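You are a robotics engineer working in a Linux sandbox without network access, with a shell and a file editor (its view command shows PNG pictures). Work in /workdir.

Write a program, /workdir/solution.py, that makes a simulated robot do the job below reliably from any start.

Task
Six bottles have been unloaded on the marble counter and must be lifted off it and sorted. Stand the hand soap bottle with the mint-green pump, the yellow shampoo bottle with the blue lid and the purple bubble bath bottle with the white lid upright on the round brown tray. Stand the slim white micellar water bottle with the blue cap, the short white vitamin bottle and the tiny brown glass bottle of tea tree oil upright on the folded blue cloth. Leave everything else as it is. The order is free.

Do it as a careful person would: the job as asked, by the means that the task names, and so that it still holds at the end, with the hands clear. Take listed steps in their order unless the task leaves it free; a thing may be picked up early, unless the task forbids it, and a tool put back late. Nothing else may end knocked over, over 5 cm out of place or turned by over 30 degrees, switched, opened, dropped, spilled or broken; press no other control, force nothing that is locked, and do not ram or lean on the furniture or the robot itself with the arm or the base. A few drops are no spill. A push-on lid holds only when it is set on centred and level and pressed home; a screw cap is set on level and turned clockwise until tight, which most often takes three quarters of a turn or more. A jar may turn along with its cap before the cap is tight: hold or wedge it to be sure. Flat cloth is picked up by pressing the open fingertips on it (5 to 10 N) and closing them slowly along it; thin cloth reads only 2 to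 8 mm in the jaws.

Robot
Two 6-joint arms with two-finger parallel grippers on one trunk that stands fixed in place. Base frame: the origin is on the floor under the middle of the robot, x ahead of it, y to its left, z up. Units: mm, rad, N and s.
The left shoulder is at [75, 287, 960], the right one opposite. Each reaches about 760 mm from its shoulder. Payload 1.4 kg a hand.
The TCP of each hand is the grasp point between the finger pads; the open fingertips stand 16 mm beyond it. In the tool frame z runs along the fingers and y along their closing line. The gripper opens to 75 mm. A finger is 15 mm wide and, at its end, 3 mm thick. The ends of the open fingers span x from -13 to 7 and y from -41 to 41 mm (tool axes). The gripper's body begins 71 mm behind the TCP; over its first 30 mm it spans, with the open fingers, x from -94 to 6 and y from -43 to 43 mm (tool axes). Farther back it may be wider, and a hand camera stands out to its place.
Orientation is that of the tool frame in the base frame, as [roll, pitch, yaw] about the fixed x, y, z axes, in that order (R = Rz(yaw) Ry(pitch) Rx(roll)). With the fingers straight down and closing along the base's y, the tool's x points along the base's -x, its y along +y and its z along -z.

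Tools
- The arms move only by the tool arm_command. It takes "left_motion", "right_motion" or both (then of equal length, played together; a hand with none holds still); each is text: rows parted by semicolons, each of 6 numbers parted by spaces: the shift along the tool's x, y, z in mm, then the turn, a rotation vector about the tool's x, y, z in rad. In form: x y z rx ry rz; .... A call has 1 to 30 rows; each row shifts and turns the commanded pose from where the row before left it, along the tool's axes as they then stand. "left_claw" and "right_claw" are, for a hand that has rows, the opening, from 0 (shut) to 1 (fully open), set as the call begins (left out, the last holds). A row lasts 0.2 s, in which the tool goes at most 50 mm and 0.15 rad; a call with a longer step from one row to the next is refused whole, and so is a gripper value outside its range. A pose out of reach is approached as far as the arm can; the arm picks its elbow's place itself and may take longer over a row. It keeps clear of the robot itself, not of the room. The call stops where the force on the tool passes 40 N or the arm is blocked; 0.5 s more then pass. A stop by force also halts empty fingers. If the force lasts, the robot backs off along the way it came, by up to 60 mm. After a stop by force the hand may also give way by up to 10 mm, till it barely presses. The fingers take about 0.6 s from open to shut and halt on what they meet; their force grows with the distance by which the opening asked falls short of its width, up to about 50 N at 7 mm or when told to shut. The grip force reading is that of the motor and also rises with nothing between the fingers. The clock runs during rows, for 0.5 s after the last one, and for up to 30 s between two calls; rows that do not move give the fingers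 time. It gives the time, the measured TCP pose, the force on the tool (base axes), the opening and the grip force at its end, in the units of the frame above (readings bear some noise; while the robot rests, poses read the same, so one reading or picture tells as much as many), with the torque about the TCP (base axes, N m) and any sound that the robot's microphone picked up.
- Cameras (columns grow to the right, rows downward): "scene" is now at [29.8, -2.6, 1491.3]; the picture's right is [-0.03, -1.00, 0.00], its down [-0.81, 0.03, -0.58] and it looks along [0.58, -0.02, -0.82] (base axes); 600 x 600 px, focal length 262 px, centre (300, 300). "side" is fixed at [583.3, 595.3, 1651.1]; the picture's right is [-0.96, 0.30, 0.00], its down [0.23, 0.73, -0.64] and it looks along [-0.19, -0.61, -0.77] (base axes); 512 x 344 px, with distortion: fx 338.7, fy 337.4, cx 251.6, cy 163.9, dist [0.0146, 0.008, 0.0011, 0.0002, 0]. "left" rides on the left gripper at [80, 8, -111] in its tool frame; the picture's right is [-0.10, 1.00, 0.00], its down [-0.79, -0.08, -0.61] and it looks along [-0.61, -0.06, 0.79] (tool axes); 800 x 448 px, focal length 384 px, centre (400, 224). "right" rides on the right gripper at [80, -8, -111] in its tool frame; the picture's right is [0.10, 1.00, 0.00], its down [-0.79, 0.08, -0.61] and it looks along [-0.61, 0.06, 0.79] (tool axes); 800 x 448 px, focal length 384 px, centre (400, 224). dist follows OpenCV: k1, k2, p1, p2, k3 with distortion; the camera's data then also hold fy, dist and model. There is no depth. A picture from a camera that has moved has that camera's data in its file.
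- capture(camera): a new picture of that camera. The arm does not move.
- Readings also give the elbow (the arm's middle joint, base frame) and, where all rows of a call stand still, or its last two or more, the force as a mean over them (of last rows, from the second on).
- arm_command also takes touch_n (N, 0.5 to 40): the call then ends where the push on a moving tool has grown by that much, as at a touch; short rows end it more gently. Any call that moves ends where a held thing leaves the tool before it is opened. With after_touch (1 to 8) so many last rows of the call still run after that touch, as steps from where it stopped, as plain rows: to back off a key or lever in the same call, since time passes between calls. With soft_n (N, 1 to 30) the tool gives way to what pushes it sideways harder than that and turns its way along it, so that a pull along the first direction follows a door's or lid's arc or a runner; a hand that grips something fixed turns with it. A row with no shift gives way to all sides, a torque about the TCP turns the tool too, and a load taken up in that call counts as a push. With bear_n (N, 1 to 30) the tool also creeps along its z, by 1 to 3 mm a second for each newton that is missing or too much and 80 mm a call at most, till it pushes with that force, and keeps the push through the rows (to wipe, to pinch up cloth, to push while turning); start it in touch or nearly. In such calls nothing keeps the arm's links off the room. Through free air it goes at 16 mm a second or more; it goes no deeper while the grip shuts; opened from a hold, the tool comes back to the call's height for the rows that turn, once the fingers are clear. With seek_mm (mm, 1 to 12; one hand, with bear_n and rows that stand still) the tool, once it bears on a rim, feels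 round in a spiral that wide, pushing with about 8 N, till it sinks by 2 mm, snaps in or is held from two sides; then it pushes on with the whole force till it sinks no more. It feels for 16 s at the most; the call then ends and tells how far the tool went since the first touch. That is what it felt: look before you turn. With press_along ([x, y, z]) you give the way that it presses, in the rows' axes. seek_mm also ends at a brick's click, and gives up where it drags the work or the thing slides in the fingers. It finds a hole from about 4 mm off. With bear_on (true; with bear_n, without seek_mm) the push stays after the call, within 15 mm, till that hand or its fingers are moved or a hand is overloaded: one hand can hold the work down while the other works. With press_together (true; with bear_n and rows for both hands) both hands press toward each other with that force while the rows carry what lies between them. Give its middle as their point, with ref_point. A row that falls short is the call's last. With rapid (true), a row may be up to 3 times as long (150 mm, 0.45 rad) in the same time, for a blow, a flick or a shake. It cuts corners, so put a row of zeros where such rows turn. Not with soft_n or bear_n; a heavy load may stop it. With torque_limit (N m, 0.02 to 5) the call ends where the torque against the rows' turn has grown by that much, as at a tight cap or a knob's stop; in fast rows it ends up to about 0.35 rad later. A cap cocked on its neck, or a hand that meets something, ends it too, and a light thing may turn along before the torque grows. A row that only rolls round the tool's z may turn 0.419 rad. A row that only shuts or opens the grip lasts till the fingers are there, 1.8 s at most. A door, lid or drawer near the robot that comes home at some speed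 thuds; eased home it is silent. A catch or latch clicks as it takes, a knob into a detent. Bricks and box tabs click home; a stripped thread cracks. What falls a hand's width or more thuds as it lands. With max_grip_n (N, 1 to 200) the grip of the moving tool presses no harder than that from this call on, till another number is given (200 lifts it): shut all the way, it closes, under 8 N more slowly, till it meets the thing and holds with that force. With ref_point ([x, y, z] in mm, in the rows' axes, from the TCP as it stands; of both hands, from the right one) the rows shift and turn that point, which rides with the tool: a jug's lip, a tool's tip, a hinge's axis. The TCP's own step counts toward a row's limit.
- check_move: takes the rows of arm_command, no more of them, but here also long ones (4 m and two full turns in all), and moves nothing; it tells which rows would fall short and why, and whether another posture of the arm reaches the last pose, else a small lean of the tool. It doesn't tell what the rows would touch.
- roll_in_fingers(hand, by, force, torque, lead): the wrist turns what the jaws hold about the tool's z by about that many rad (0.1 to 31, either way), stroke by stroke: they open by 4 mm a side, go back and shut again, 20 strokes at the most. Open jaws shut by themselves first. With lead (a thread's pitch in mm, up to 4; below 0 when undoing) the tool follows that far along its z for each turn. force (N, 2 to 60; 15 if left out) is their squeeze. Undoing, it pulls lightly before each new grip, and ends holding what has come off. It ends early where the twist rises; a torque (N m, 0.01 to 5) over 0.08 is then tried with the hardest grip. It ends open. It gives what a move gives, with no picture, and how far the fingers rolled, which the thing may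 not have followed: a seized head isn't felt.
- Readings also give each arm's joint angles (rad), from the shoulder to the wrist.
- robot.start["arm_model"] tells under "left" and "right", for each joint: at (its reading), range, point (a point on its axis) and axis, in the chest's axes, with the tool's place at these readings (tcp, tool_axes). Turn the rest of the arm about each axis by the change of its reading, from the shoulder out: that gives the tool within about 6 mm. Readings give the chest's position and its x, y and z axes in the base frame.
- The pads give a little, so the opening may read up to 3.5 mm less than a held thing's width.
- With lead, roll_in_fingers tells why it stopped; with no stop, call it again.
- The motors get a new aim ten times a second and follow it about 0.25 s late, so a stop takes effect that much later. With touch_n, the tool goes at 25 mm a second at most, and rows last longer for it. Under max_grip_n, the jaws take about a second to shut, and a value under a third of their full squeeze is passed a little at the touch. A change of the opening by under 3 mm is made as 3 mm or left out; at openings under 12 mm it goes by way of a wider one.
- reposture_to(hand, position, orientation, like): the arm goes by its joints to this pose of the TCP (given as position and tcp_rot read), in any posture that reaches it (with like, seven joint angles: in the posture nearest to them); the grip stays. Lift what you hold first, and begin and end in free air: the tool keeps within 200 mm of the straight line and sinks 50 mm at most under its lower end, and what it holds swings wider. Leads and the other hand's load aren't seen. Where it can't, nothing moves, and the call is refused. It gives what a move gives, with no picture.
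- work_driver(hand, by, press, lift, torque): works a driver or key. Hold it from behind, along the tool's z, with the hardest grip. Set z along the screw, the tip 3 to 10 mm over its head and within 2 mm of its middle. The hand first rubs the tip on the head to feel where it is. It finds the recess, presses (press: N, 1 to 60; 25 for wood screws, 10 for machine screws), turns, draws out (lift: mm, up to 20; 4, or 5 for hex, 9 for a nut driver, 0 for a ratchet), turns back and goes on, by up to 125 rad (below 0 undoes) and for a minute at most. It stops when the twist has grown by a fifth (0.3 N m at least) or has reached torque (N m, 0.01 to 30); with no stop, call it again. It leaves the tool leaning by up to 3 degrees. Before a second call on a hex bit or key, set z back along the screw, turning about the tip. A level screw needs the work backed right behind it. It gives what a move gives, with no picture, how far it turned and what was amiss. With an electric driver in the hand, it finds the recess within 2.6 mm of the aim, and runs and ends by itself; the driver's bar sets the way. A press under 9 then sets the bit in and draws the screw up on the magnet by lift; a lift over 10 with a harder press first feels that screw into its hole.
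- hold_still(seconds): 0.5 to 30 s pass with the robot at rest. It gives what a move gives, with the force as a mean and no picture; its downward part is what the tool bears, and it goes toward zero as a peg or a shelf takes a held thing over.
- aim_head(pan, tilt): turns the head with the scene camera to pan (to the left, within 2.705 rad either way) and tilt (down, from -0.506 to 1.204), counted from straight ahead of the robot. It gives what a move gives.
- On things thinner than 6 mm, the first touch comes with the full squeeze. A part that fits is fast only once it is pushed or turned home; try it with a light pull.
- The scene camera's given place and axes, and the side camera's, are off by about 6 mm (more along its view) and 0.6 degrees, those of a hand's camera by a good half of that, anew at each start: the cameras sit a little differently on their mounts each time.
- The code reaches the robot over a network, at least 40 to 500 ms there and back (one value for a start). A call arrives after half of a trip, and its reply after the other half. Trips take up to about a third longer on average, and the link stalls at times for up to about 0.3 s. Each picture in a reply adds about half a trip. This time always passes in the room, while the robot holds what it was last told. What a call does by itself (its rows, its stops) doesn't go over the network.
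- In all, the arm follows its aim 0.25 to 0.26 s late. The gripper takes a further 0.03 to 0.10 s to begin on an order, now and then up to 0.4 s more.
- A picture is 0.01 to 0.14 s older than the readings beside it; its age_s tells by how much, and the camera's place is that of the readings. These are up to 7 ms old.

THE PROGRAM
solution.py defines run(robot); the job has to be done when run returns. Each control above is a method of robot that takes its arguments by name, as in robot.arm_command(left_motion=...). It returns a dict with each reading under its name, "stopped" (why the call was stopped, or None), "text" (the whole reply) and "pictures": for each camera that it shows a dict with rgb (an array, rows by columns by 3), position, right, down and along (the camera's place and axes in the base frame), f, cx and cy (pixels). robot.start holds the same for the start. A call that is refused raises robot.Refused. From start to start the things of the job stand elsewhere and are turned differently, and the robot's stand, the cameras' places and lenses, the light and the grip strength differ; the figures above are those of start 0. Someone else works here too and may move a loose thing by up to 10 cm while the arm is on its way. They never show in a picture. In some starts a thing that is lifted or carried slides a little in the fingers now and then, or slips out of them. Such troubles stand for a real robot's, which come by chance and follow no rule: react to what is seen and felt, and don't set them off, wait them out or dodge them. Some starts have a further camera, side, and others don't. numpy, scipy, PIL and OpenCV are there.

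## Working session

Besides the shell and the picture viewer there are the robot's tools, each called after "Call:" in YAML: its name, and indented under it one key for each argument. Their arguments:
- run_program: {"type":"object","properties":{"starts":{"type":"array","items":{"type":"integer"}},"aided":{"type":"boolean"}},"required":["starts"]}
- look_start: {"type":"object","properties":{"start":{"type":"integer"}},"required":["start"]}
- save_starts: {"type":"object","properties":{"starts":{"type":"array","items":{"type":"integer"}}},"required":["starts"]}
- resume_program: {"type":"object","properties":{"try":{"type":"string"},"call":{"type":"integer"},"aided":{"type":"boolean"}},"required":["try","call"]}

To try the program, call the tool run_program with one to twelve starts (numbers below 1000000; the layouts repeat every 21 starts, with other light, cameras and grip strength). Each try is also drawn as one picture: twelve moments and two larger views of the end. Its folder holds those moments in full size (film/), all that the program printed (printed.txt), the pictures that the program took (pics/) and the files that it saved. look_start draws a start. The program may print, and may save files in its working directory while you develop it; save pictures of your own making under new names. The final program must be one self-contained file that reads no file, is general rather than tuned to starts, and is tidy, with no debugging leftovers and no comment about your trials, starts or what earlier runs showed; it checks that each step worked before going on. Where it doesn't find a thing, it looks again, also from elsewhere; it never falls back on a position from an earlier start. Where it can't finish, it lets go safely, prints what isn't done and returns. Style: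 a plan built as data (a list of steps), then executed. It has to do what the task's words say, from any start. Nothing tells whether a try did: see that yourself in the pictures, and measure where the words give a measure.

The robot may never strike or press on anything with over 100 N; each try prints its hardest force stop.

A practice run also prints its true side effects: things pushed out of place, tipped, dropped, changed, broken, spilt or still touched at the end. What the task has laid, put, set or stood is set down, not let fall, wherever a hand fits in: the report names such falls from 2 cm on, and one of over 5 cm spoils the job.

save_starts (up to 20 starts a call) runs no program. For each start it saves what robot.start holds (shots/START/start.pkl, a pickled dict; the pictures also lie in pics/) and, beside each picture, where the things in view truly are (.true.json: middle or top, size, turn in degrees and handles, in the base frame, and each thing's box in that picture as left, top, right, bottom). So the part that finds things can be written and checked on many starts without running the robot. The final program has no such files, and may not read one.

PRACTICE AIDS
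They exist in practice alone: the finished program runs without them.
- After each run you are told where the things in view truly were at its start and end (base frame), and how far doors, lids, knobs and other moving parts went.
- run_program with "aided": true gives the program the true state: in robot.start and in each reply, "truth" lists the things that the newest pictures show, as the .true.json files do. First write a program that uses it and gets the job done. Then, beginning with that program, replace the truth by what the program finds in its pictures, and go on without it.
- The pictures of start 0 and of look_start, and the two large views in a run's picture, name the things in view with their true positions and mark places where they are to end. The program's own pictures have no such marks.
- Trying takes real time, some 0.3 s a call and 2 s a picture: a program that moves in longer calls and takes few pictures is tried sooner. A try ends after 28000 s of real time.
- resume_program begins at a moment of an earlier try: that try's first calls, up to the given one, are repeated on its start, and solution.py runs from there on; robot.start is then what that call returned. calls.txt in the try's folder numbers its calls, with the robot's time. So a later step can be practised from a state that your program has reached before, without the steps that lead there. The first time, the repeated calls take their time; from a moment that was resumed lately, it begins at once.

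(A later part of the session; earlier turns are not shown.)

View /workdir/v/a.png

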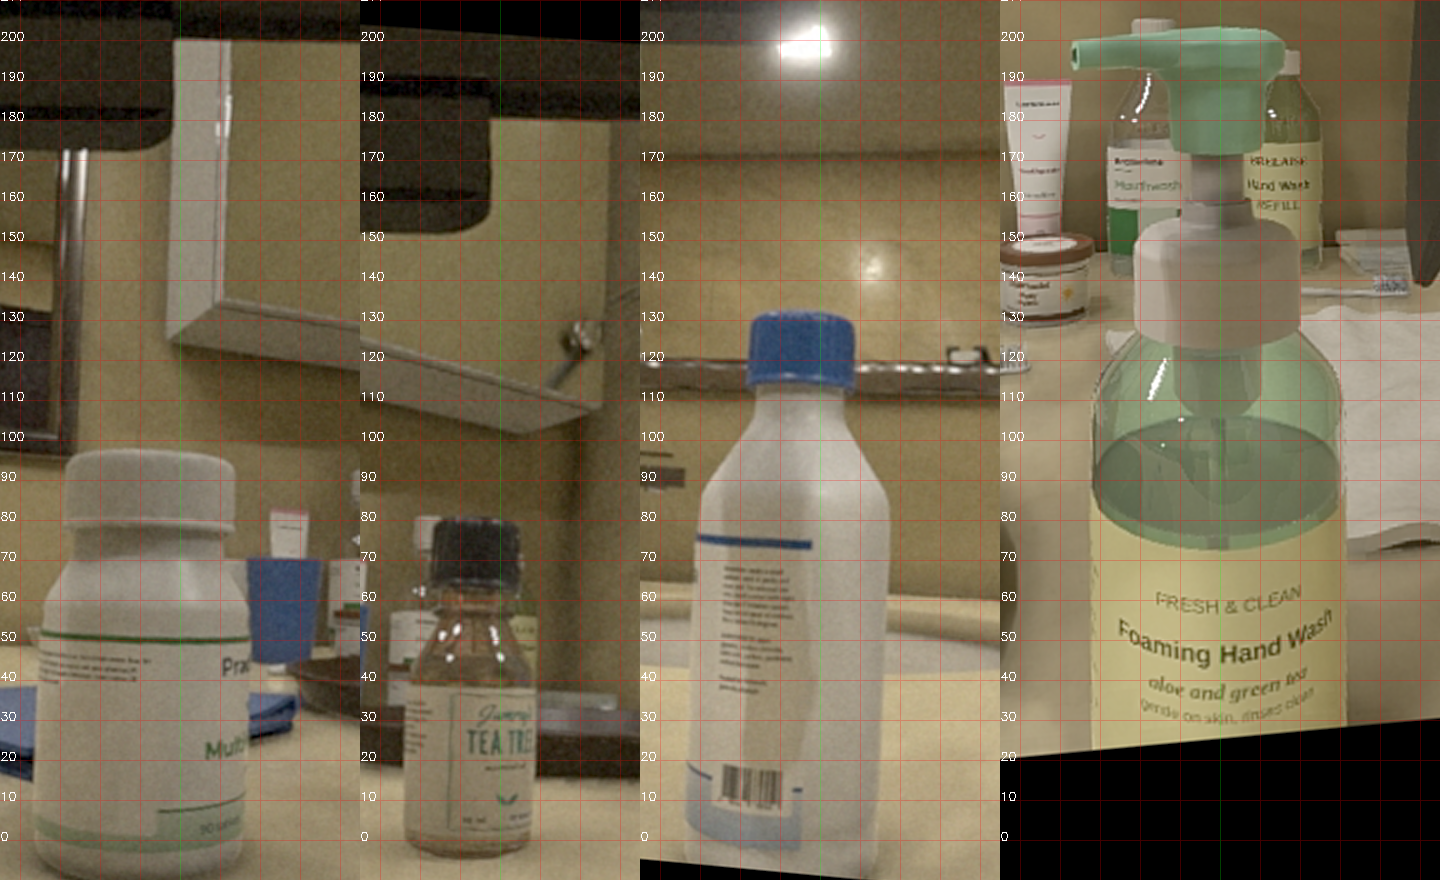

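View /workdir/v/b.png

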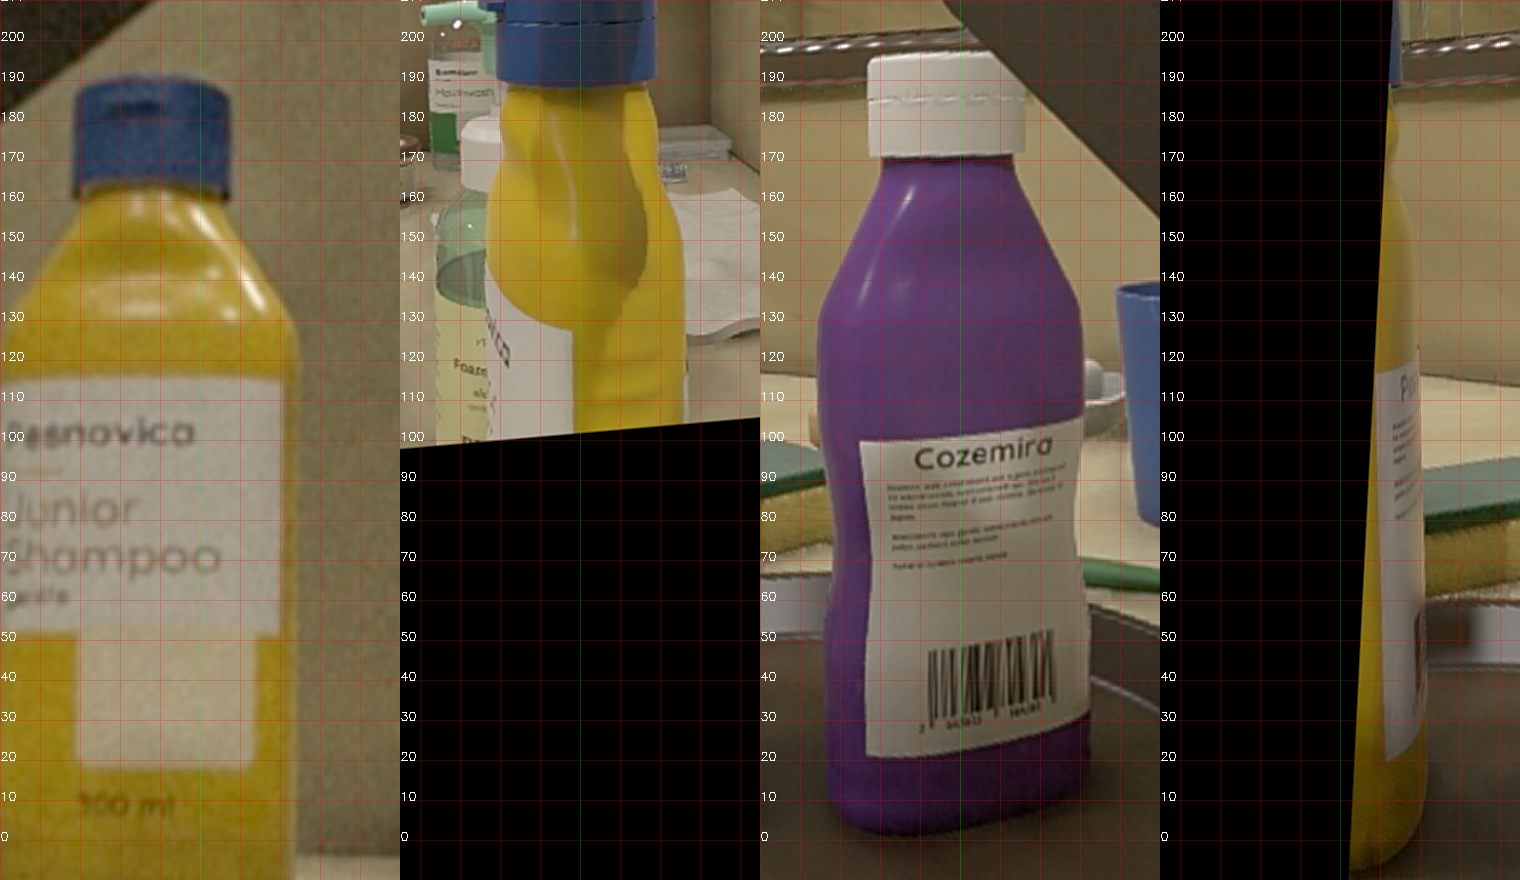

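```bash
mkdir -p /workdir/src; cd /workdir/src; cat > 00_head.py <<'E'
"""Sort six bottles from a counter onto a round tray and a folded cloth."""

import itertools
from dataclasses import dataclass, field

import cv2
import numpy as np
from scipy.spatial.transform import Rotation

E
cat > 10_things.py <<'E'
# --------------------------------------------------------------------------
# The things of the job (mm, N, rad)
# --------------------------------------------------------------------------

COUNTER_Z = 800.0
UP = np.array([0.0, 0.0, 1.0])


@dataclass(frozen=True)
class Bottle:
    name: str
    side: str
    goal: str
    weight: float
    grip_z: float
    grip_width: float
    min_pitch: float
    outline: tuple

    @property
    def height(self):
        return self.outline[-1][0]

    @property
    def radius(self):
        return max(ring[1] for ring in self.outline)


BOTTLES = {b.name: b for b in (
    Bottle('soap', 'right', 'tray', 3.2, 86, 64, 66,
           ((0, 32, 32), (100, 32, 32), (122, 21, 21), (149, 21, 21), (150, 12, 12), (180, 12, 12), (181, 37, 37), (193, 37, 37))),
    Bottle('shampoo', 'right', 'tray', 3.4, 187, 39, 50,
           ((0, 38, 22), (142, 38, 22), (176, 19.5, 19.5), (205, 19.5, 19.5))),
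    Bottle('bubble', 'right', 'tray', 2.8, 169, 38, 50,
           ((0, 34, 21), (120, 34, 21), (158, 19, 19), (186, 19, 19))),
    Bottle('micellar', 'left', 'cloth', 1.7, 66, 48, 48,
           ((0, 24, 24), (88, 24, 24), (112, 13.5, 13.5), (136, 13.5, 13.5))),
    Bottle('vitamin', 'left', 'cloth', 1.8, 48, 52, 46,
           ((0, 26, 26), (60, 26, 26), (74, 22, 22), (99, 22, 22))),
    Bottle('oil', 'left', 'cloth', 0.6, 34, 32, 42,
           ((0, 16, 16), (42, 16, 16), (56, 12, 12), (83, 12, 12))),
)}


@dataclass(frozen=True)
class Goal:
    name: str
    floor: float      # height of the surface that the bottles stand on
    rim: float        # height that a carried bottle has to clear
    radius: float     # of the circle round its outline
    spread: float     # distance of the three standing places from its middle


GOALS = {g.name: g for g in (Goal('tray', 4, 24, 139, 62), Goal('cloth', 20, 21, 116, 46))}


E
cat > 20_kin.py <<'E'
# --------------------------------------------------------------------------
# Arm geometry
#
# A stance is [x, y, z, swing, pitch]: the grasp point, the hand's heading
# counted from the line out of the arm's base, and its lean from straight
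# down. The jaws close level in every stance.
# --------------------------------------------------------------------------

ARM_BASE = {'left': np.array([60.0, 300.0]), 'right': np.array([60.0, -300.0])}
SHOULDER_Z, SHOULDER_OUT = 960.0, 20.0
UPPER_ARM, FOREARM, ELBOW_STRAIGHT = 264.0, 252.2, 3.382
WRIST_LINK, HAND_LENGTH, HAND_OFFSET = 74.0, 166.3, 44.0
STIFFNESS = np.array([80.0, 80.0, 80.0, 10.0, 10.0, 10.0]) * 1000   # N mm / rad


def unit(v):
    return v / np.linalg.norm(v, axis=-1, keepdims=True)


def dot(a, b):
    return np.sum(a * b, axis=-1)


def turn(rotvec):
    return Rotation.from_rotvec(rotvec).as_matrix()


def rotvec_of(matrix):
    return Rotation.from_matrix(matrix).as_rotvec()


def level(angle):
    """The horizontal unit vector(s) with this heading."""
    return np.stack([np.cos(angle), np.sin(angle), np.zeros_like(angle)], -1)


def polar(side, point):
    """Heading and distance of a point, seen from an arm's base."""
    d = np.asarray(point)[..., :2] - ARM_BASE[side]
    return np.arctan2(d[..., 1], d[..., 0]), np.hypot(d[..., 0], d[..., 1])


def stance_at(side, heading, distance, z, pitch, swing=0.0):
    return np.array([*(ARM_BASE[side] + distance * level(heading)[:2]), z, swing, pitch])


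def shifted(side, stance, ahead=0.0, up=0.0):
    """The stance moved along the hand's heading and upward, without turning."""
    heading = polar(side, stance)[0] + stance[3]
    point = stance[:3] + ahead * level(heading) + up * UP
    return np.array([*point, heading - polar(side, point)[0], stance[4]])


def tool_axes(side, stances):
    ahead = level(polar(side, stances)[0] + stances[..., 3])
    cos, sin = np.cos(stances[..., 4:]), np.sin(stances[..., 4:])
    return np.stack([-cos * ahead - sin * UP, np.cross(UP, ahead), sin * ahead - cos * UP], -1)


def posture(side, points, axes):
    """For tool poses: whether they are in reach, and the joints' places and axes."""
    x, z = axes[..., 0], axes[..., 2]
    hand = points - HAND_LENGTH * z - HAND_OFFSET * x
    out = level(polar(side, hand)[0])
    across = np.cross(UP, out)
    link = unit(z - dot(z, across)[..., None] * across)
    wrist = hand - WRIST_LINK * link
    shoulder = np.array([*ARM_BASE[side], SHOULDER_Z]) + SHOULDER_OUT * out
    ahead, above = dot(wrist - shoulder, out), (wrist - shoulder)[..., 2]
    span = np.hypot(ahead, above)

    def corner(a, b, opposite):
        return np.arccos(np.clip((a * a + b * b - opposite ** 2) / (2 * a * b), -1, 1))

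    lean = np.pi / 2 - np.arctan2(above, ahead) - corner(UPPER_ARM, span, FOREARM)
    bend = ELBOW_STRAIGHT - corner(UPPER_ARM, FOREARM, span)
    nod = np.pi / 2 - np.arctan2(link[..., 2], dot(link, out)) - lean - bend
    elbow = shoulder + UPPER_ARM * (np.sin(lean)[..., None] * out + np.cos(lean)[..., None] * UP)
    in_reach = (span < UPPER_ARM + FOREARM - 8) & (bend < 2.98) & (lean > -1.3) & (np.abs(nod) < 1.45)
    pivots = np.stack([shoulder - SHOULDER_OUT * out, shoulder, elbow, wrist, hand, hand], -2)
    hinges = np.stack([UP + 0 * out, across, across, across, np.cross(link, across), z], -2)
    return in_reach, pivots, hinges


def reachable(side, stances):
    return posture(side, stances[..., :3], tool_axes(side, stances))[0]


def sag(side, point, axes, weight):
    """Shift and turn of the tool by which the soft joints give under a load."""
    _, pivots, hinges = posture(side, point, axes)
    swept = np.cross(hinges, point - pivots)
    give = -weight * swept[:, 2] / STIFFNESS
    return give @ swept, give @ hinges


E
cat > 30_arm.py <<'E'
# --------------------------------------------------------------------------
# Moving an arm
# --------------------------------------------------------------------------

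MAX_OPENING = 75.0
MAX_ROWS = 30


class Trouble(Exception):
    """A step did not work."""


def stance_gap(a, b):
    """Length of a move in mm, a turn counted at the hand's size."""
    d = np.asarray(b) - np.asarray(a)
    return np.maximum(np.linalg.norm(d[..., :3], axis=-1), 300 * np.linalg.norm(d[..., 3:], axis=-1))


def leg(a, b, step, ease=False):
    """Stances from a (left out) to b, at most a step apart."""
    count = max(1, int(np.ceil(stance_gap(a, b) / step)))
    pace = np.ones(count)
    if ease and count > 1:
        pace = np.concatenate([[0.3, 0.7], pace[1:], [0.7, 0.3]])
    return a + (np.cumsum(pace) / pace.sum())[:, None] * (np.asarray(b) - a)


class Arm:
    """One arm, steered in true stances.

    The command is the wanted pose, less the pose error that the hand camera
    has shown, plus the sag under the load, plus a trim against friction.
    """

    def __init__(self, robot, side):
        self.robot, self.side = robot, side
        self.reading = robot.start
        self.error_shift, self.error_turn = np.zeros(3), np.eye(3)
        self.weight = 0.0
        self.trim = np.zeros(6)
        self.command = self.read_pose()
        self.aim = self.stance()

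    def read_pose(self):
        return (np.array(self.reading[f'{self.side}_position'], float),
                Rotation.from_euler('xyz', self.reading[f'{self.side}_tcp_rot']).as_matrix())

    def pose(self):
        point, axes = self.read_pose()
        return point + axes @ self.error_shift, axes @ self.error_turn

    def stance(self):
        point, axes = self.pose()
        heading = np.arctan2(-axes[0, 1], axes[1, 1])
        pitch = np.arctan2(axes[:, 2] @ level(heading), -axes[2, 2])
        return np.array([*point, heading - polar(self.side, point)[0], pitch])

    @property
    def opening(self):
        return self.reading[f'{self.side}_opening']

    def miss(self):
        """Shift and turn from where the tool is to where it is meant to be."""
        point, axes = self.pose()
        return np.concatenate([self.aim[:3] - point, rotvec_of(tool_axes(self.side, self.aim) @ axes.T)])

    def command_for(self, stance, weight, trim):
        axes = tool_axes(self.side, stance) @ self.error_turn.T
        point = stance[:3] - axes @ self.error_shift
        drop, tilt = sag(self.side, point, axes, weight)
        return point - drop + trim[:3], turn(trim[3:] - tilt) @ axes

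    def send(self, poses, opening=None):
        """Command these tool poses, one row each."""
        poses = list(poses)
        while poses:
            rows = []
            while poses and len(rows) < MAX_ROWS:
                point, axes = self.command
                shift, spin = axes.T @ (poses[0][0] - point), rotvec_of(axes.T @ poses[0][1])
                share = 1 / max(1.0, np.linalg.norm(shift) / 45, np.linalg.norm(spin) / 0.13)
                if share == 1:
                    poses.pop(0)
                rows.append(' '.join(f'{v * share:.5f}' for v in (*shift, *spin)))
                self.command = point + axes @ shift * share, axes @ turn(spin * share)
            arguments = {f'{self.side}_motion': ';'.join(rows)}
            if opening is not None:
                arguments[f'{self.side}_claw'] = float(np.clip(opening / MAX_OPENING, 0, 1))
            self.reading = self.robot.arm_command(**arguments)
            if self.reading['stopped']:
                self.take_up()
                raise Trouble(f"the {self.side} arm was stopped: {self.reading['stopped']}")

    def take_up(self):
        """Go on from where the tool is, after the robot gave up a command."""
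        self.command = self.read_pose()
        self.aim, self.trim = self.stance(), np.zeros(6)

    def move(self, path, step=35.0, opening=None):
        """Go through the stances of a path, by at most a step per row."""
        stances = np.concatenate([leg(a, b, step, ease=True) for a, b in zip([self.aim, *path], path)])
        fade = np.linspace(1, 0, len(stances) + 1)[1:]
        trim, self.trim, self.aim = self.trim, np.zeros(6), stances[-1]
        self.send([self.command_for(s, self.weight, trim * f) for s, f in zip(stances, fade)], opening)

    def nudge(self, stance, step=12.0):
        """Make a short move, keeping the trim."""
        stances, self.aim = leg(self.aim, stance, step), np.array(stance)
        self.send([self.command_for(s, self.weight, self.trim) for s in stances])

    def settle(self, tolerance=1.5, tries=4):
        """Trim the command until the readings agree with the aim."""
        for _ in range(tries):
            miss = self.miss()
            if np.linalg.norm(miss[:3]) < tolerance and np.linalg.norm(miss[3:]) < tolerance / 110:
                break
            self.trim = self.trim + 0.7 * miss
            self.nudge(self.aim)

    def shift_load(self, weight):
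        """Take a standing thing's weight up, or hand it back, without moving."""
        weights, self.weight = np.linspace(self.weight, weight, 5)[1:], weight
        self.send([self.command_for(self.aim, w, self.trim) for w in weights])

    def jaws(self, opening, rows=2):
        self.send([self.command] * rows, opening)


E
cat > 40_plan.py <<'E'
# --------------------------------------------------------------------------
# Free space and the planning of one transfer
# --------------------------------------------------------------------------

CLEAR = 22.0            # wanted gap to anything, mm
CARRY_Z = 44.0          # of a carried bottle's foot above the counter
STANDOFF = 72.0         # from the last look to the grasp
BENCH_X, BENCH_Z = 165.0, 900.0
PARK = {'left': stance_at('left', 0.65, 290, 1060, np.radians(25)),
        'right': stance_at('right', -0.1, 255, 1075, np.radians(25))}


def hand_balls(opening):
    """The hand as balls [x, y, z, radius] in the tool frame; the first 2 x 12 are the fingers."""
    finger = [(2, 13, 2), (-7, 13, 2), (1, 0, 3), (-14, 0, 3), (0, -15, 5), (-22, -15, 5), (-2, -32, 7),
              (-32, -32, 7), (-4, -55, 11), (-30, -55, 11), (-58, -58, 10), (-86, -64, 9)]
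    balls = [(x, s * (opening / 2 + r), z, r) for s in (-1, 1) for x, z, r in finger]
    balls += [(x, y, -84, 14) for x in (-8, -32, -56, -80) for y in (-36, -12, 12, 36)]
    balls += [(-44, 0, z, 34) for z in (-115, -140, -165, -190, -215, -240)]
    balls += [(x, 0, -124, 10) for x in (0, 16, 32, 48, 64)]
    balls += [(89, y, -122, 19) for y in (-9, 9)]
    return np.array(balls, float)


def bottle_posts(bottle, foot):
    """A standing bottle as upright cylinders [x, y, top, radius]."""
    rings = bottle.outline
    return [(foot[0], foot[1], foot[2] + high[0], max(low[1], high[1])) for low, high in zip(rings, rings[1:])]


def goal_posts(goal, middle):
    return [(middle[0], middle[1], COUNTER_Z + goal.rim, goal.radius)]


def gap_to_posts(points, radii, posts):
    posts = np.asarray(posts, float)
    if not len(posts):
        return np.inf
    beside = np.linalg.norm(points[..., None, :2] - posts[:, :2], axis=-1) - posts[:, 3]
    above = points[..., None, 2] - posts[:, 2]
    gap = np.where((beside > 0) & (above > 0), np.hypot(beside, above), np.maximum(beside, above))
    return (gap.min(-1) - radii).min()


@dataclass
class Room:
    """What a hand must keep clear of: bottles, and the low tray and cloth."""
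    tall: list
    low: list

    def gap(self, side, path, opening=MAX_OPENING, load=None):
        """The least gap along a path; negative when it hits or leaves the reach."""
        stances = np.concatenate([path[:1]] + [leg(a, b, 15.0) for a, b in zip(path, path[1:])])
        if not reachable(side, stances).all():
            return -np.inf
        balls = hand_balls(opening)
        points = stances[:, None, :3] + np.einsum('nij,mj->nmi', tool_axes(side, stances), balls[:, :3])
        radii = balls[:, 3]
        bench = np.maximum(points[..., 0] - BENCH_X, points[..., 2] - BENCH_Z)
        flat = min((np.minimum(points[..., 2] - COUNTER_Z, bench) - radii).min(), gap_to_posts(points, radii, self.low))
        gap = min(gap_to_posts(points, radii, self.tall), 2 * flat)
        if load is not None and self.tall:
            posts = np.array(self.tall)
            beside = np.linalg.norm(stances[:, None, :2] - posts[:, :2], axis=-1) - posts[:, 3] - load.radius
            above = stances[:, None, 2] - load.grip_z - posts[:, 2]
            gap = min(gap, np.maximum(beside, above - 12).min())
        return gap

    def route(self, side, start, end, opening=MAX_OPENING, load=None):
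        """The shortest clear way among a set of detours: (gap, stances after the start)."""
        wanted = min(CLEAR, *(self.gap(side, [s], opening, load) - 2 for s in (start, end)))
        best = (-np.inf, [end])
        for path in sorted(detours(side, start, end, load is not None), key=lambda p: path_cost(p, load)):
            gap = self.gap(side, path, opening, load)
            if gap > best[0] + 1:
                best = (gap, path[1:])
            if gap >= wanted:
                break
        return best


def path_cost(path, load):
    climb = max(s[2] for s in path) - max(path[0][2], path[-1][2])
    return stance_gap(path[:-1], path[1:]).sum() + (20 * climb if load else 0)


def detours(side, start, end, carrying):
    """Candidate paths: straight, round by way of another distance, or over the top."""
    (heading_a, far_a), (heading_b, far_b) = polar(side, start), polar(side, end)
    yield [start, end]
    if carrying:
        for rise, far in itertools.product((0, 70, 125, 190), np.arange(290, max(far_a, far_b) + 1, 45)):
            a = stance_at(side, heading_a, far, start[2] + rise, start[4], start[3])
            b = stance_at(side, heading_b, far, end[2] + rise, end[4], end[3])
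            ends = [[s + [0, 0, rise, 0, 0]] if rise else [] for s in (start, end)]
            middles = [[a, b], [a], [b]]
            middles += [[stance_at(side, h, far, a[2], a[4])] for h in (heading_b - 0.25, heading_b + 0.25)]
            for middle in middles:
                yield [start, *ends[0], *middle, *ends[1], end]
        return

    def lifts(stance):
        yield []
        for back, top in itertools.product((0, 50, 110, 190), (0, 970, 1030, 1085)):
            if back or top > stance[2] + 10:
                yield [shifted(side, stance, -back, max(0, top - stance[2]))]

    for first, last in itertools.product(lifts(start), lifts(end)):
        if first or last:
            yield [start, *first, *last, end]


@dataclass
class Transfer:
    """The stances by which one bottle gets from where it stands to its place."""
    bottle: Bottle
    grasp: np.ndarray
    place: np.ndarray
    gap: float = -np.inf
    carry: list = field(default_factory=list)


def look_stance(side, grasp):
    return shifted(side, grasp, -STANDOFF, 22)


def leave_stance(side, place, bottle):
    return shifted(side, place, -bottle.radius - 40, 14)


def release_opening(bottle):
    return min(MAX_OPENING, bottle.grip_width + 22)


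def carried(stance, bottle):
    return np.array([*stance[:2], COUNTER_Z + CARRY_Z + bottle.grip_z, *stance[3:]])


def best_swing(judge):
    """The heading nearest to straight out that leaves a clear gap: (gap, swing)."""
    best = (-np.inf, 0.0)
    for swing in np.radians([0, 10, -10, 20, -20, 30, -30, 42, -42]):
        gap = min(judge(swing), CLEAR) - 8 * abs(swing)
        if gap > best[0]:
            best = (gap, swing)
        if gap >= CLEAR - 8 * abs(swing):
            break
    return best


def plan_grasp(room, bottle, foot, pitch):
    side = bottle.side

    def stance(swing):
        return np.array([*foot[:2], foot[2] + bottle.grip_z, swing, pitch])

    gap, swing = best_swing(lambda s: room.gap(side, [look_stance(side, stance(s)), stance(s), carried(stance(s), bottle)]))
    return gap, stance(swing)


def plan_place(room, bottle, spot, pitch):
    side = bottle.side

    def stance(swing):
        return np.array([*spot[:2], spot[2] + bottle.grip_z, swing, pitch])

    gap, swing = best_swing(lambda s: room.gap(
        side, [carried(stance(s), bottle), stance(s), leave_stance(side, stance(s), bottle)], release_opening(bottle)))
    return gap, stance(swing)


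def plan_transfer(room, bottle, foot, spots):
    """The transfer with the widest gaps, to one of the given spots."""
    side, best = bottle.side, None
    for rank, spot in enumerate(spots):
        pitches = [p for p in np.radians(np.arange(bottle.min_pitch, 83, 2))
                   if reachable(side, shifted(side, carried(np.array([*spot, 0, p]), bottle), 10, 8))]
        for extra, pitch in enumerate(pitches[:9:4]):
            gap_a, grasp = plan_grasp(room, bottle, foot, pitch)
            gap_b, place = plan_place(room, bottle, spot, pitch)
            gap = min(gap_a, gap_b) - 2 * extra - rank
            if best is not None and gap <= best.gap:
                continue
            gap_c, carry = room.route(side, carried(grasp, bottle), carried(place, bottle), bottle.grip_width, bottle)
            climb = max(s[2] for s in carry) - carry[-1][2]
            gap = min(gap, gap_c) - (12 if climb > 1 else 0)
            if best is None or gap > best.gap:
                best = Transfer(bottle, grasp, place, gap, carry)
    return best


def standing_places(goal, side, middle):
    """Two places side by side at the back of a goal and one at its front."""
    heading = polar(side, middle)[0]
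    return [np.array([*middle[:2], COUNTER_Z + goal.floor]) + goal.spread * level(heading + a)
            for a in np.radians([60, -60, 180])]


E
cd ..; cat > exp3.py <<'E'
import pickle,time
np.set_printoptions(precision=1,suppress=True,linewidth=200)
TN={'soap':'hand soap bottle','shampoo':'junior shampoo bottle','bubble':'bubble bath bottle','micellar':'micellar water bottle','vitamin':'pill bottle','oil':'oil dropper bottle','tray':'round tray','cloth':'folded cleaning cloth'}
class Spy:
    def __init__(s,robot): s.r=robot; s.start=robot.start; s.Refused=robot.Refused; s.log=[]; s.T={}; s.last=robot.start; s.tag=''; s.held=None; s.upd(robot.start)
    def upd(s,r):
        for t in r.get('truth',[]):
            if 'centre' not in t: continue
            o=s.T.get(t['name'])
            if o and t['name'] not in('lid','pump collar','soap pump') and 'flip' not in t['name'] and t['name']!=TN.get(s.held) and np.linalg.norm(np.array(o['centre'])-t['centre'])>6: print('   MOVED',len(s.log),t['name'],o['centre'],t['centre'],t.get('tilt'),'at',s.tag, s.last['left_position'],s.last['right_position'])
            s.T[t['name']]=t
    def arm_command(s,**k):
        r=s.r.arm_command(**k); s.last=r; r['args']=k; s.log.append(r); s.upd(r)
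        extra=[l for l in r['text'].split('\n') if not l.startswith(('left','right','chest','time','head'))]
        if extra: print('   TEXT',len(s.log),extra)
        return r
    def capture(s,camera):
        r=s.r.capture(camera=camera); q=dict(r); q['tag']=s.tag; q['cam']=camera; q['read']={k:v for k,v in s.last.items() if k not in('pictures','text','truth','arm_model')}
        q['pictures']={c:{a:b for a,b in p.items() if a!='rgb'} for c,p in r['pictures'].items()}; s.log.append(q); s.upd(r); return r
def run(robot):
    S=Spy(robot)
    try: main(S)
    finally: pickle.dump(S.log,open('log.pkl','wb'))
def main(S):
    arms={h:Arm(S,h) for h in('left','right')}
    def cap(c,tag): S.tag=tag; S.capture(c)
    def foot(n):
        t=S.T[TN[n]]; return np.array([*t['centre'][:2],t['foot_top_z'][0]])
    def room(skip=None): return Room([p for n,b in BOTTLES.items() if n!=skip for p in bottle_posts(b,foot(n))],[p for n,g in GOALS.items() for p in goal_posts(g,foot(n))])
    def show(n,a):
        t=S.T[TN[n]]; print('   ',len(S.log),S.tag.split()[0],'tilt',t['tilt'],'foot',t['foot_top_z'][0],'rel',np.array(t['centre'])-a.pose()[0],'miss',a.miss()*[1,1,1,57,57,57],'open',a.opening)
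    def goto(a,s,**k):
        g,p=room().route(a.side,a.aim,s)
        if g<12: print('   route gap',g)
        a.move(p,**k)
    L,R=arms['left'],arms['right']
    L.move([stance_at('left',-.35,285,1050,np.radians(20))]); cap('left','survey')
    L.move([stance_at('left',.15,285,1050,np.radians(20))]); cap('left','survey')
    L.move([PARK['left']])
    R.move([stance_at('right',.2,275,1085,np.radians(22))]); cap('right','survey')
    R.move([PARK['right']]); cap('scene','clear')
    todo=list(BOTTLES); used={'tray':[],'cloth':[]}; side=None
    while todo:
        t0=time.process_time(); opts=[]
        for n in todo:
            b=BOTTLES[n]; sp=standing_places(GOALS[b.goal],b.side,foot(b.goal))
            ids=[i for i in(0,1) if i not in used[b.goal]] or [2]
            tr=plan_transfer(room(n),b,foot(n),[sp[i] for i in ids])
            if tr: opts.append((tr.gap-polar(b.side,foot(n))[1]/100+3*(b.side==side),n,tr,min(ids,key=lambda i:np.linalg.norm(sp[i][:2]-tr.place[:2]))))
        _,n,tr,slot=max(opts,key=lambda o:o[0]); b=tr.bottle; a=arms[b.side]
        print('==',n,'gap',round(tr.gap,1),'grasp',tr.grasp*[1,1,1,57.3,57.3],'place',tr.place*[1,1,1,57.3,57.3],len(tr.carry),round(time.process_time()-t0,1))
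        if side and side!=b.side: goto(arms[side],PARK[side]); cap('scene','clear')
        side=b.side; todo.remove(n); used[b.goal].append(slot)
        try:
            h,r=polar(side,foot(n))
            goto(a,stance_at(side,h,max(r-150,265),1050 if side=='left' else 1085,np.radians(22)),opening=75); cap(side,'far '+n)
            for k in range(3):
                f0=foot(n); g,grasp=plan_grasp(room(n),b,f0,tr.grasp[4])
                goto(a,look_stance(side,grasp)); cap(side,'pre '+n)
                if np.linalg.norm(foot(n)-f0)<4: break
            a.move([shifted(side,grasp,-45,8)],20); a.settle(); cap(side,'near '+n)
            a.nudge(grasp); a.settle(); cap(side,'at '+n); show(n,a); S.held=n
            a.jaws(0,3); z0=a.stance()[2]; cap(side,'shut '+n); show(n,a)
            a.shift_load(b.weight); print('    loaded',a.miss()*[1,1,1,57,57,57])
            a.move([carried(grasp,b)],12); cap(side,'lift '+n); show(n,a); a.settle(3,2)
            sp=standing_places(GOALS[b.goal],b.side,foot(b.goal))[slot]
            g,place=plan_place(room(n),b,sp,grasp[4])
            g,path=room(n).route(side,carried(grasp,b),carried(place,b),b.grip_width,b)
            a.move(path,20); cap(side,'carry '+n); show(n,a); cap('scene','carry '+n); a.settle(2.5,2)
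            zs=[]
            for k in range(18):
                a.nudge(a.aim-[0,0,3,0,0]); m=a.miss(); zs.append((round(a.stance()[2]-z0-GOALS[b.goal].floor,1),round(m[2],1),round(np.degrees(a.aim[4]-a.stance()[4]),1)))
                if k>1 and m[2]<-6.5: break
            print('    ',' '.join('%s/%s/%s'%z for z in zs))
            cap(side,'down '+n); show(n,a)
            a.aim[2]=a.stance()[2]-1; a.trim[:]=0; a.shift_load(0); cap(side,'unloaded '+n); show(n,a)
            a.jaws(b.grip_width+4); a.jaws(release_opening(b)); cap(side,'open '+n); show(n,a); S.held=None
            a.move([leave_stance(side,a.aim,b)],15); cap(side,'back '+n)
        except Trouble as e:
            print('TROUBLE',e); cap(side,'trouble '+n); cap('scene','trouble '+n); show(n,a); print(a.reading['text']); S.held=None; a.weight=0; a.jaws(75)
            a.move([shifted(side,a.aim,-80,60)])
    goto(arms[side],PARK[side]); cap('scene','end')
    for n in BOTTLES: print(n,foot(n),S.T[TN[n]]['tilt'],round(np.linalg.norm(foot(n)[:2]-foot(BOTTLES[n].goal)[:2])))
E
cat src/[0-4]*.py exp3.py > solution.py
cat > t_plan.py <<'E'
exec(open('solution.py').read())
import json,glob
for s in range(21):
    th={}
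    for f in glob.glob(f'shots/{s}/pics/*.true.json'):
        for t in json.load(open(f))['things']: th[t['name']]=t
    F={n:np.array([*th[v].get('centre',th[v].get('top'))[:2],800.]) for n,v in TN.items()}
    def room(skip=None): return Room([p for n,b in BOTTLES.items() if n!=skip for p in bottle_posts(b,F[n])],[p for n,g in GOALS.items() for p in goal_posts(g,F[n])])
    todo=list(BOTTLES); used={'tray':[],'cloth':[]}; side=None; t0=time.time(); out=[]
    while todo:
        opts=[]
        for n in todo:
            b=BOTTLES[n]; sp=standing_places(GOALS[b.goal],b.side,F[b.goal])
            ids=[i for i in(0,1) if i not in used[b.goal]] or [2]
            tr=plan_transfer(room(n),b,F[n],[sp[i] for i in ids])
            if tr: opts.append((tr.gap-polar(b.side,F[n])[1]/100+3*(b.side==side),n,tr,min(ids,key=lambda i:np.linalg.norm(sp[i][:2]-tr.place[:2]))))
        _,n,tr,slot=max(opts,key=lambda o:o[0]); b=tr.bottle; side=b.side; todo.remove(n); used[b.goal].append(slot)
        F[n]=tr.place[:3]-[0,0,b.grip_z]
        out.append('%s g%.0f p%.0f s%.0f/%.0f n%d h%.0f'%(n[:4],tr.gap,np.degrees(tr.grasp[4]),np.degrees(tr.grasp[3]),np.degrees(tr.place[3]),len(tr.carry),max(c[2] for c in tr.carry)-tr.carry[-1][2]))
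    print(s,round(time.time()-t0,1),' | '.join(out))
E
python3 t_plan.py
```

```text
0 1.7 bubb g22 p54 s0/0 n1 h0 | sham g22 p56 s0/0 n2 h0 | soap g22 p66 s0/0 n1 h0 | vita g22 p46 s0/0 n1 h0 | oil g15 p42 s0/42 n1 h0 | mice g22 p48 s0/0 n1 h0
1 0.9 vita g22 p46 s0/0 n1 h0 | bubb g22 p52 s0/0 n1 h0 | sham g22 p54 s0/0 n2 h0 | soap g22 p66 s0/0 n1 h0 | oil g13 p52 s0/20 n1 h0 | mice g22 p48 s0/0 n1 h0
2 1.3 sham g22 p56 s0/0 n1 h0 | bubb g22 p54 s0/0 n2 h0 | soap g22 p66 s0/0 n1 h0 | mice g22 p48 s0/0 n1 h0 | oil g15 p50 s20/30 n1 h0 | vita g21 p46 s-10/0 n1 h0
3 1.2 vita g22 p52 s0/0 n1 h0 | bubb g22 p70 s0/0 n1 h0 | sham g17 p72 s0/0 n3 h0 | soap g22 p66 s0/0 n1 h0 | oil g15 p52 s0/20 n1 h0 | mice g22 p48 s0/0 n1 h0
4 3.4 bubb g22 p52 s0/0 n1 h0 | sham g22 p54 s0/0 n2 h0 | soap g22 p66 s0/0 n1 h0 | mice g19 p48 s-20/0 n1 h0 | oil g15 p50 s10/30 n2 h0 | vita g22 p46 s0/0 n1 h0
5 1.1 sham g22 p60 s0/0 n1 h0 | bubb g22 p58 s0/0 n2 h0 | soap g22 p66 s0/0 n1 h0 | vita g21 p46 s-10/0 n1 h0 | oil g13 p42 s0/30 n1 h0 | mice g22 p48 s0/0 n1 h0
6 0.9 bubb g22 p54 s0/0 n1 h0 | sham g22 p56 s0/0 n2 h0 | soap g22 p66 s0/0 n1 h0 | vita g21 p46 s-10/0 n1 h0 | oil g15 p42 s0/42 n1 h0 | mice g22 p48 s0/0 n1 h0
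7 1.0 bubb g22 p52 s0/0 n1 h0 | sham g22 p54 s0/0 n2 h0 | soap g22 p66 s0/0 n1 h0 | oil g22 p44 s0/0 n1 h0 | vita g18 p46 s-20/10 n1 h0 | mice g22 p48 s0/0 n1 h0
8 3.7 sham g22 p60 s0/0 n1 h0 | bubb g22 p58 s0/0 n2 h0 | soap g22 p66 s0/0 n1 h0 | mice g21 p48 s0/0 n1 h0 | oil g14 p50 s42/42 n2 h0 | vita g22 p46 s0/0 n1 h0
9 2.0 sham g22 p68 s0/0 n1 h0 | bubb g22 p66 s0/0 n2 h0 | soap g22 p66 s0/0 n1 h0 | vita g22 p48 s0/0 n1 h0 | oil g14 p56 s0/20 n1 h0 | mice g22 p48 s0/0 n1 h0
10 1.2 vita g22 p60 s0/0 n1 h0 | bubb g22 p62 s0/0 n1 h0 | sham g22 p64 s0/0 n3 h0 | soap g22 p66 s0/0 n1 h0 | mice g11 p60 s0/10 n2 h0 | oil g22 p42 s0/0 n1 h0
11 1.7 bubb g22 p54 s0/0 n1 h0 | sham g22 p56 s0/0 n2 h0 | soap g22 p66 s0/0 n1 h0 | vita g22 p46 s0/0 n1 h0 | oil g15 p42 s0/42 n1 h0 | mice g22 p48 s0/0 n1 h0
12 1.5 sham g22 p56 s0/0 n1 h0 | bubb g22 p54 s0/0 n2 h0 | soap g22 p66 s0/0 n1 h0 | vita g21 p46 s-10/0 n1 h0 | oil g15 p42 s0/42 n1 h0 | mice g22 p48 s0/0 n1 h0
13 1.7 bubb g22 p58 s0/0 n1 h0 | sham g22 p60 s0/0 n2 h0 | soap g22 p66 s0/0 n1 h0 | oil g22 p42 s0/0 n1 h0 | vita g18 p46 s0/10 n2 h0 | mice g22 p48 s0/0 n1 h0
14 3.2 bubb g22 p52 s0/0 n1 h0 | sham g22 p54 s0/0 n2 h0 | soap g22 p66 s0/0 n1 h0 | oil g20 p48 s0/10 n2 h0 | mice g15 p50 s-42/0 n1 h0 | vita g19 p46 s-20/0 n1 h0
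15 1.6 bubb g22 p54 s0/0 n1 h0 | sham g22 p56 s0/0 n2 h0 | soap g22 p66 s0/0 n1 h0 | vita g22 p46 s0/0 n1 h0 | oil g13 p42 s0/30 n1 h0 | mice g22 p48 s0/0 n1 h0
16 1.0 vita g22 p54 s0/0 n1 h0 | bubb g22 p66 s0/0 n1 h0 | sham g22 p68 s0/0 n2 h0 | soap g22 p66 s0/0 n1 h0 | oil g16 p54 s0/20 n1 h0 | mice g22 p48 s0/0 n1 h0
17 1.1 sham g22 p56 s0/0 n1 h0 | bubb g22 p54 s0/0 n2 h0 | soap g22 p66 s0/0 n1 h0 | vita g21 p46 s0/0 n1 h0 | oil g13 p42 s0/30 n1 h0 | mice g22 p48 s0/0 n1 h0
18 4.3 bubb g22 p54 s0/0 n1 h0 | sham g22 p56 s0/0 n2 h0 | soap g22 p66 s0/0 n1 h0 | vita g22 p46 s0/0 n1 h0 | oil g15 p42 s0/42 n1 h0 | mice g22 p48 s0/0 n1 h0
19 0.9 sham g22 p56 s0/0 n1 h0 | bubb g22 p54 s0/0 n2 h0 | soap g22 p66 s0/0 n1 h0 | vita g22 p46 s0/0 n1 h0 | oil g15 p42 s0/42 n1 h0 | mice g22 p48 s0/0 n1 h0
20 1.3 sham g22 p64 s0/0 n1 h0 | bubb g22 p62 s0/0 n2 h0 | soap g22 p66 s0/0 n1 h0 | vita g22 p54 s0/0 n1 h0 | oil g15 p52 s0/20 n1 h0 | mice g22 p48 s0/0 n1 h0
```

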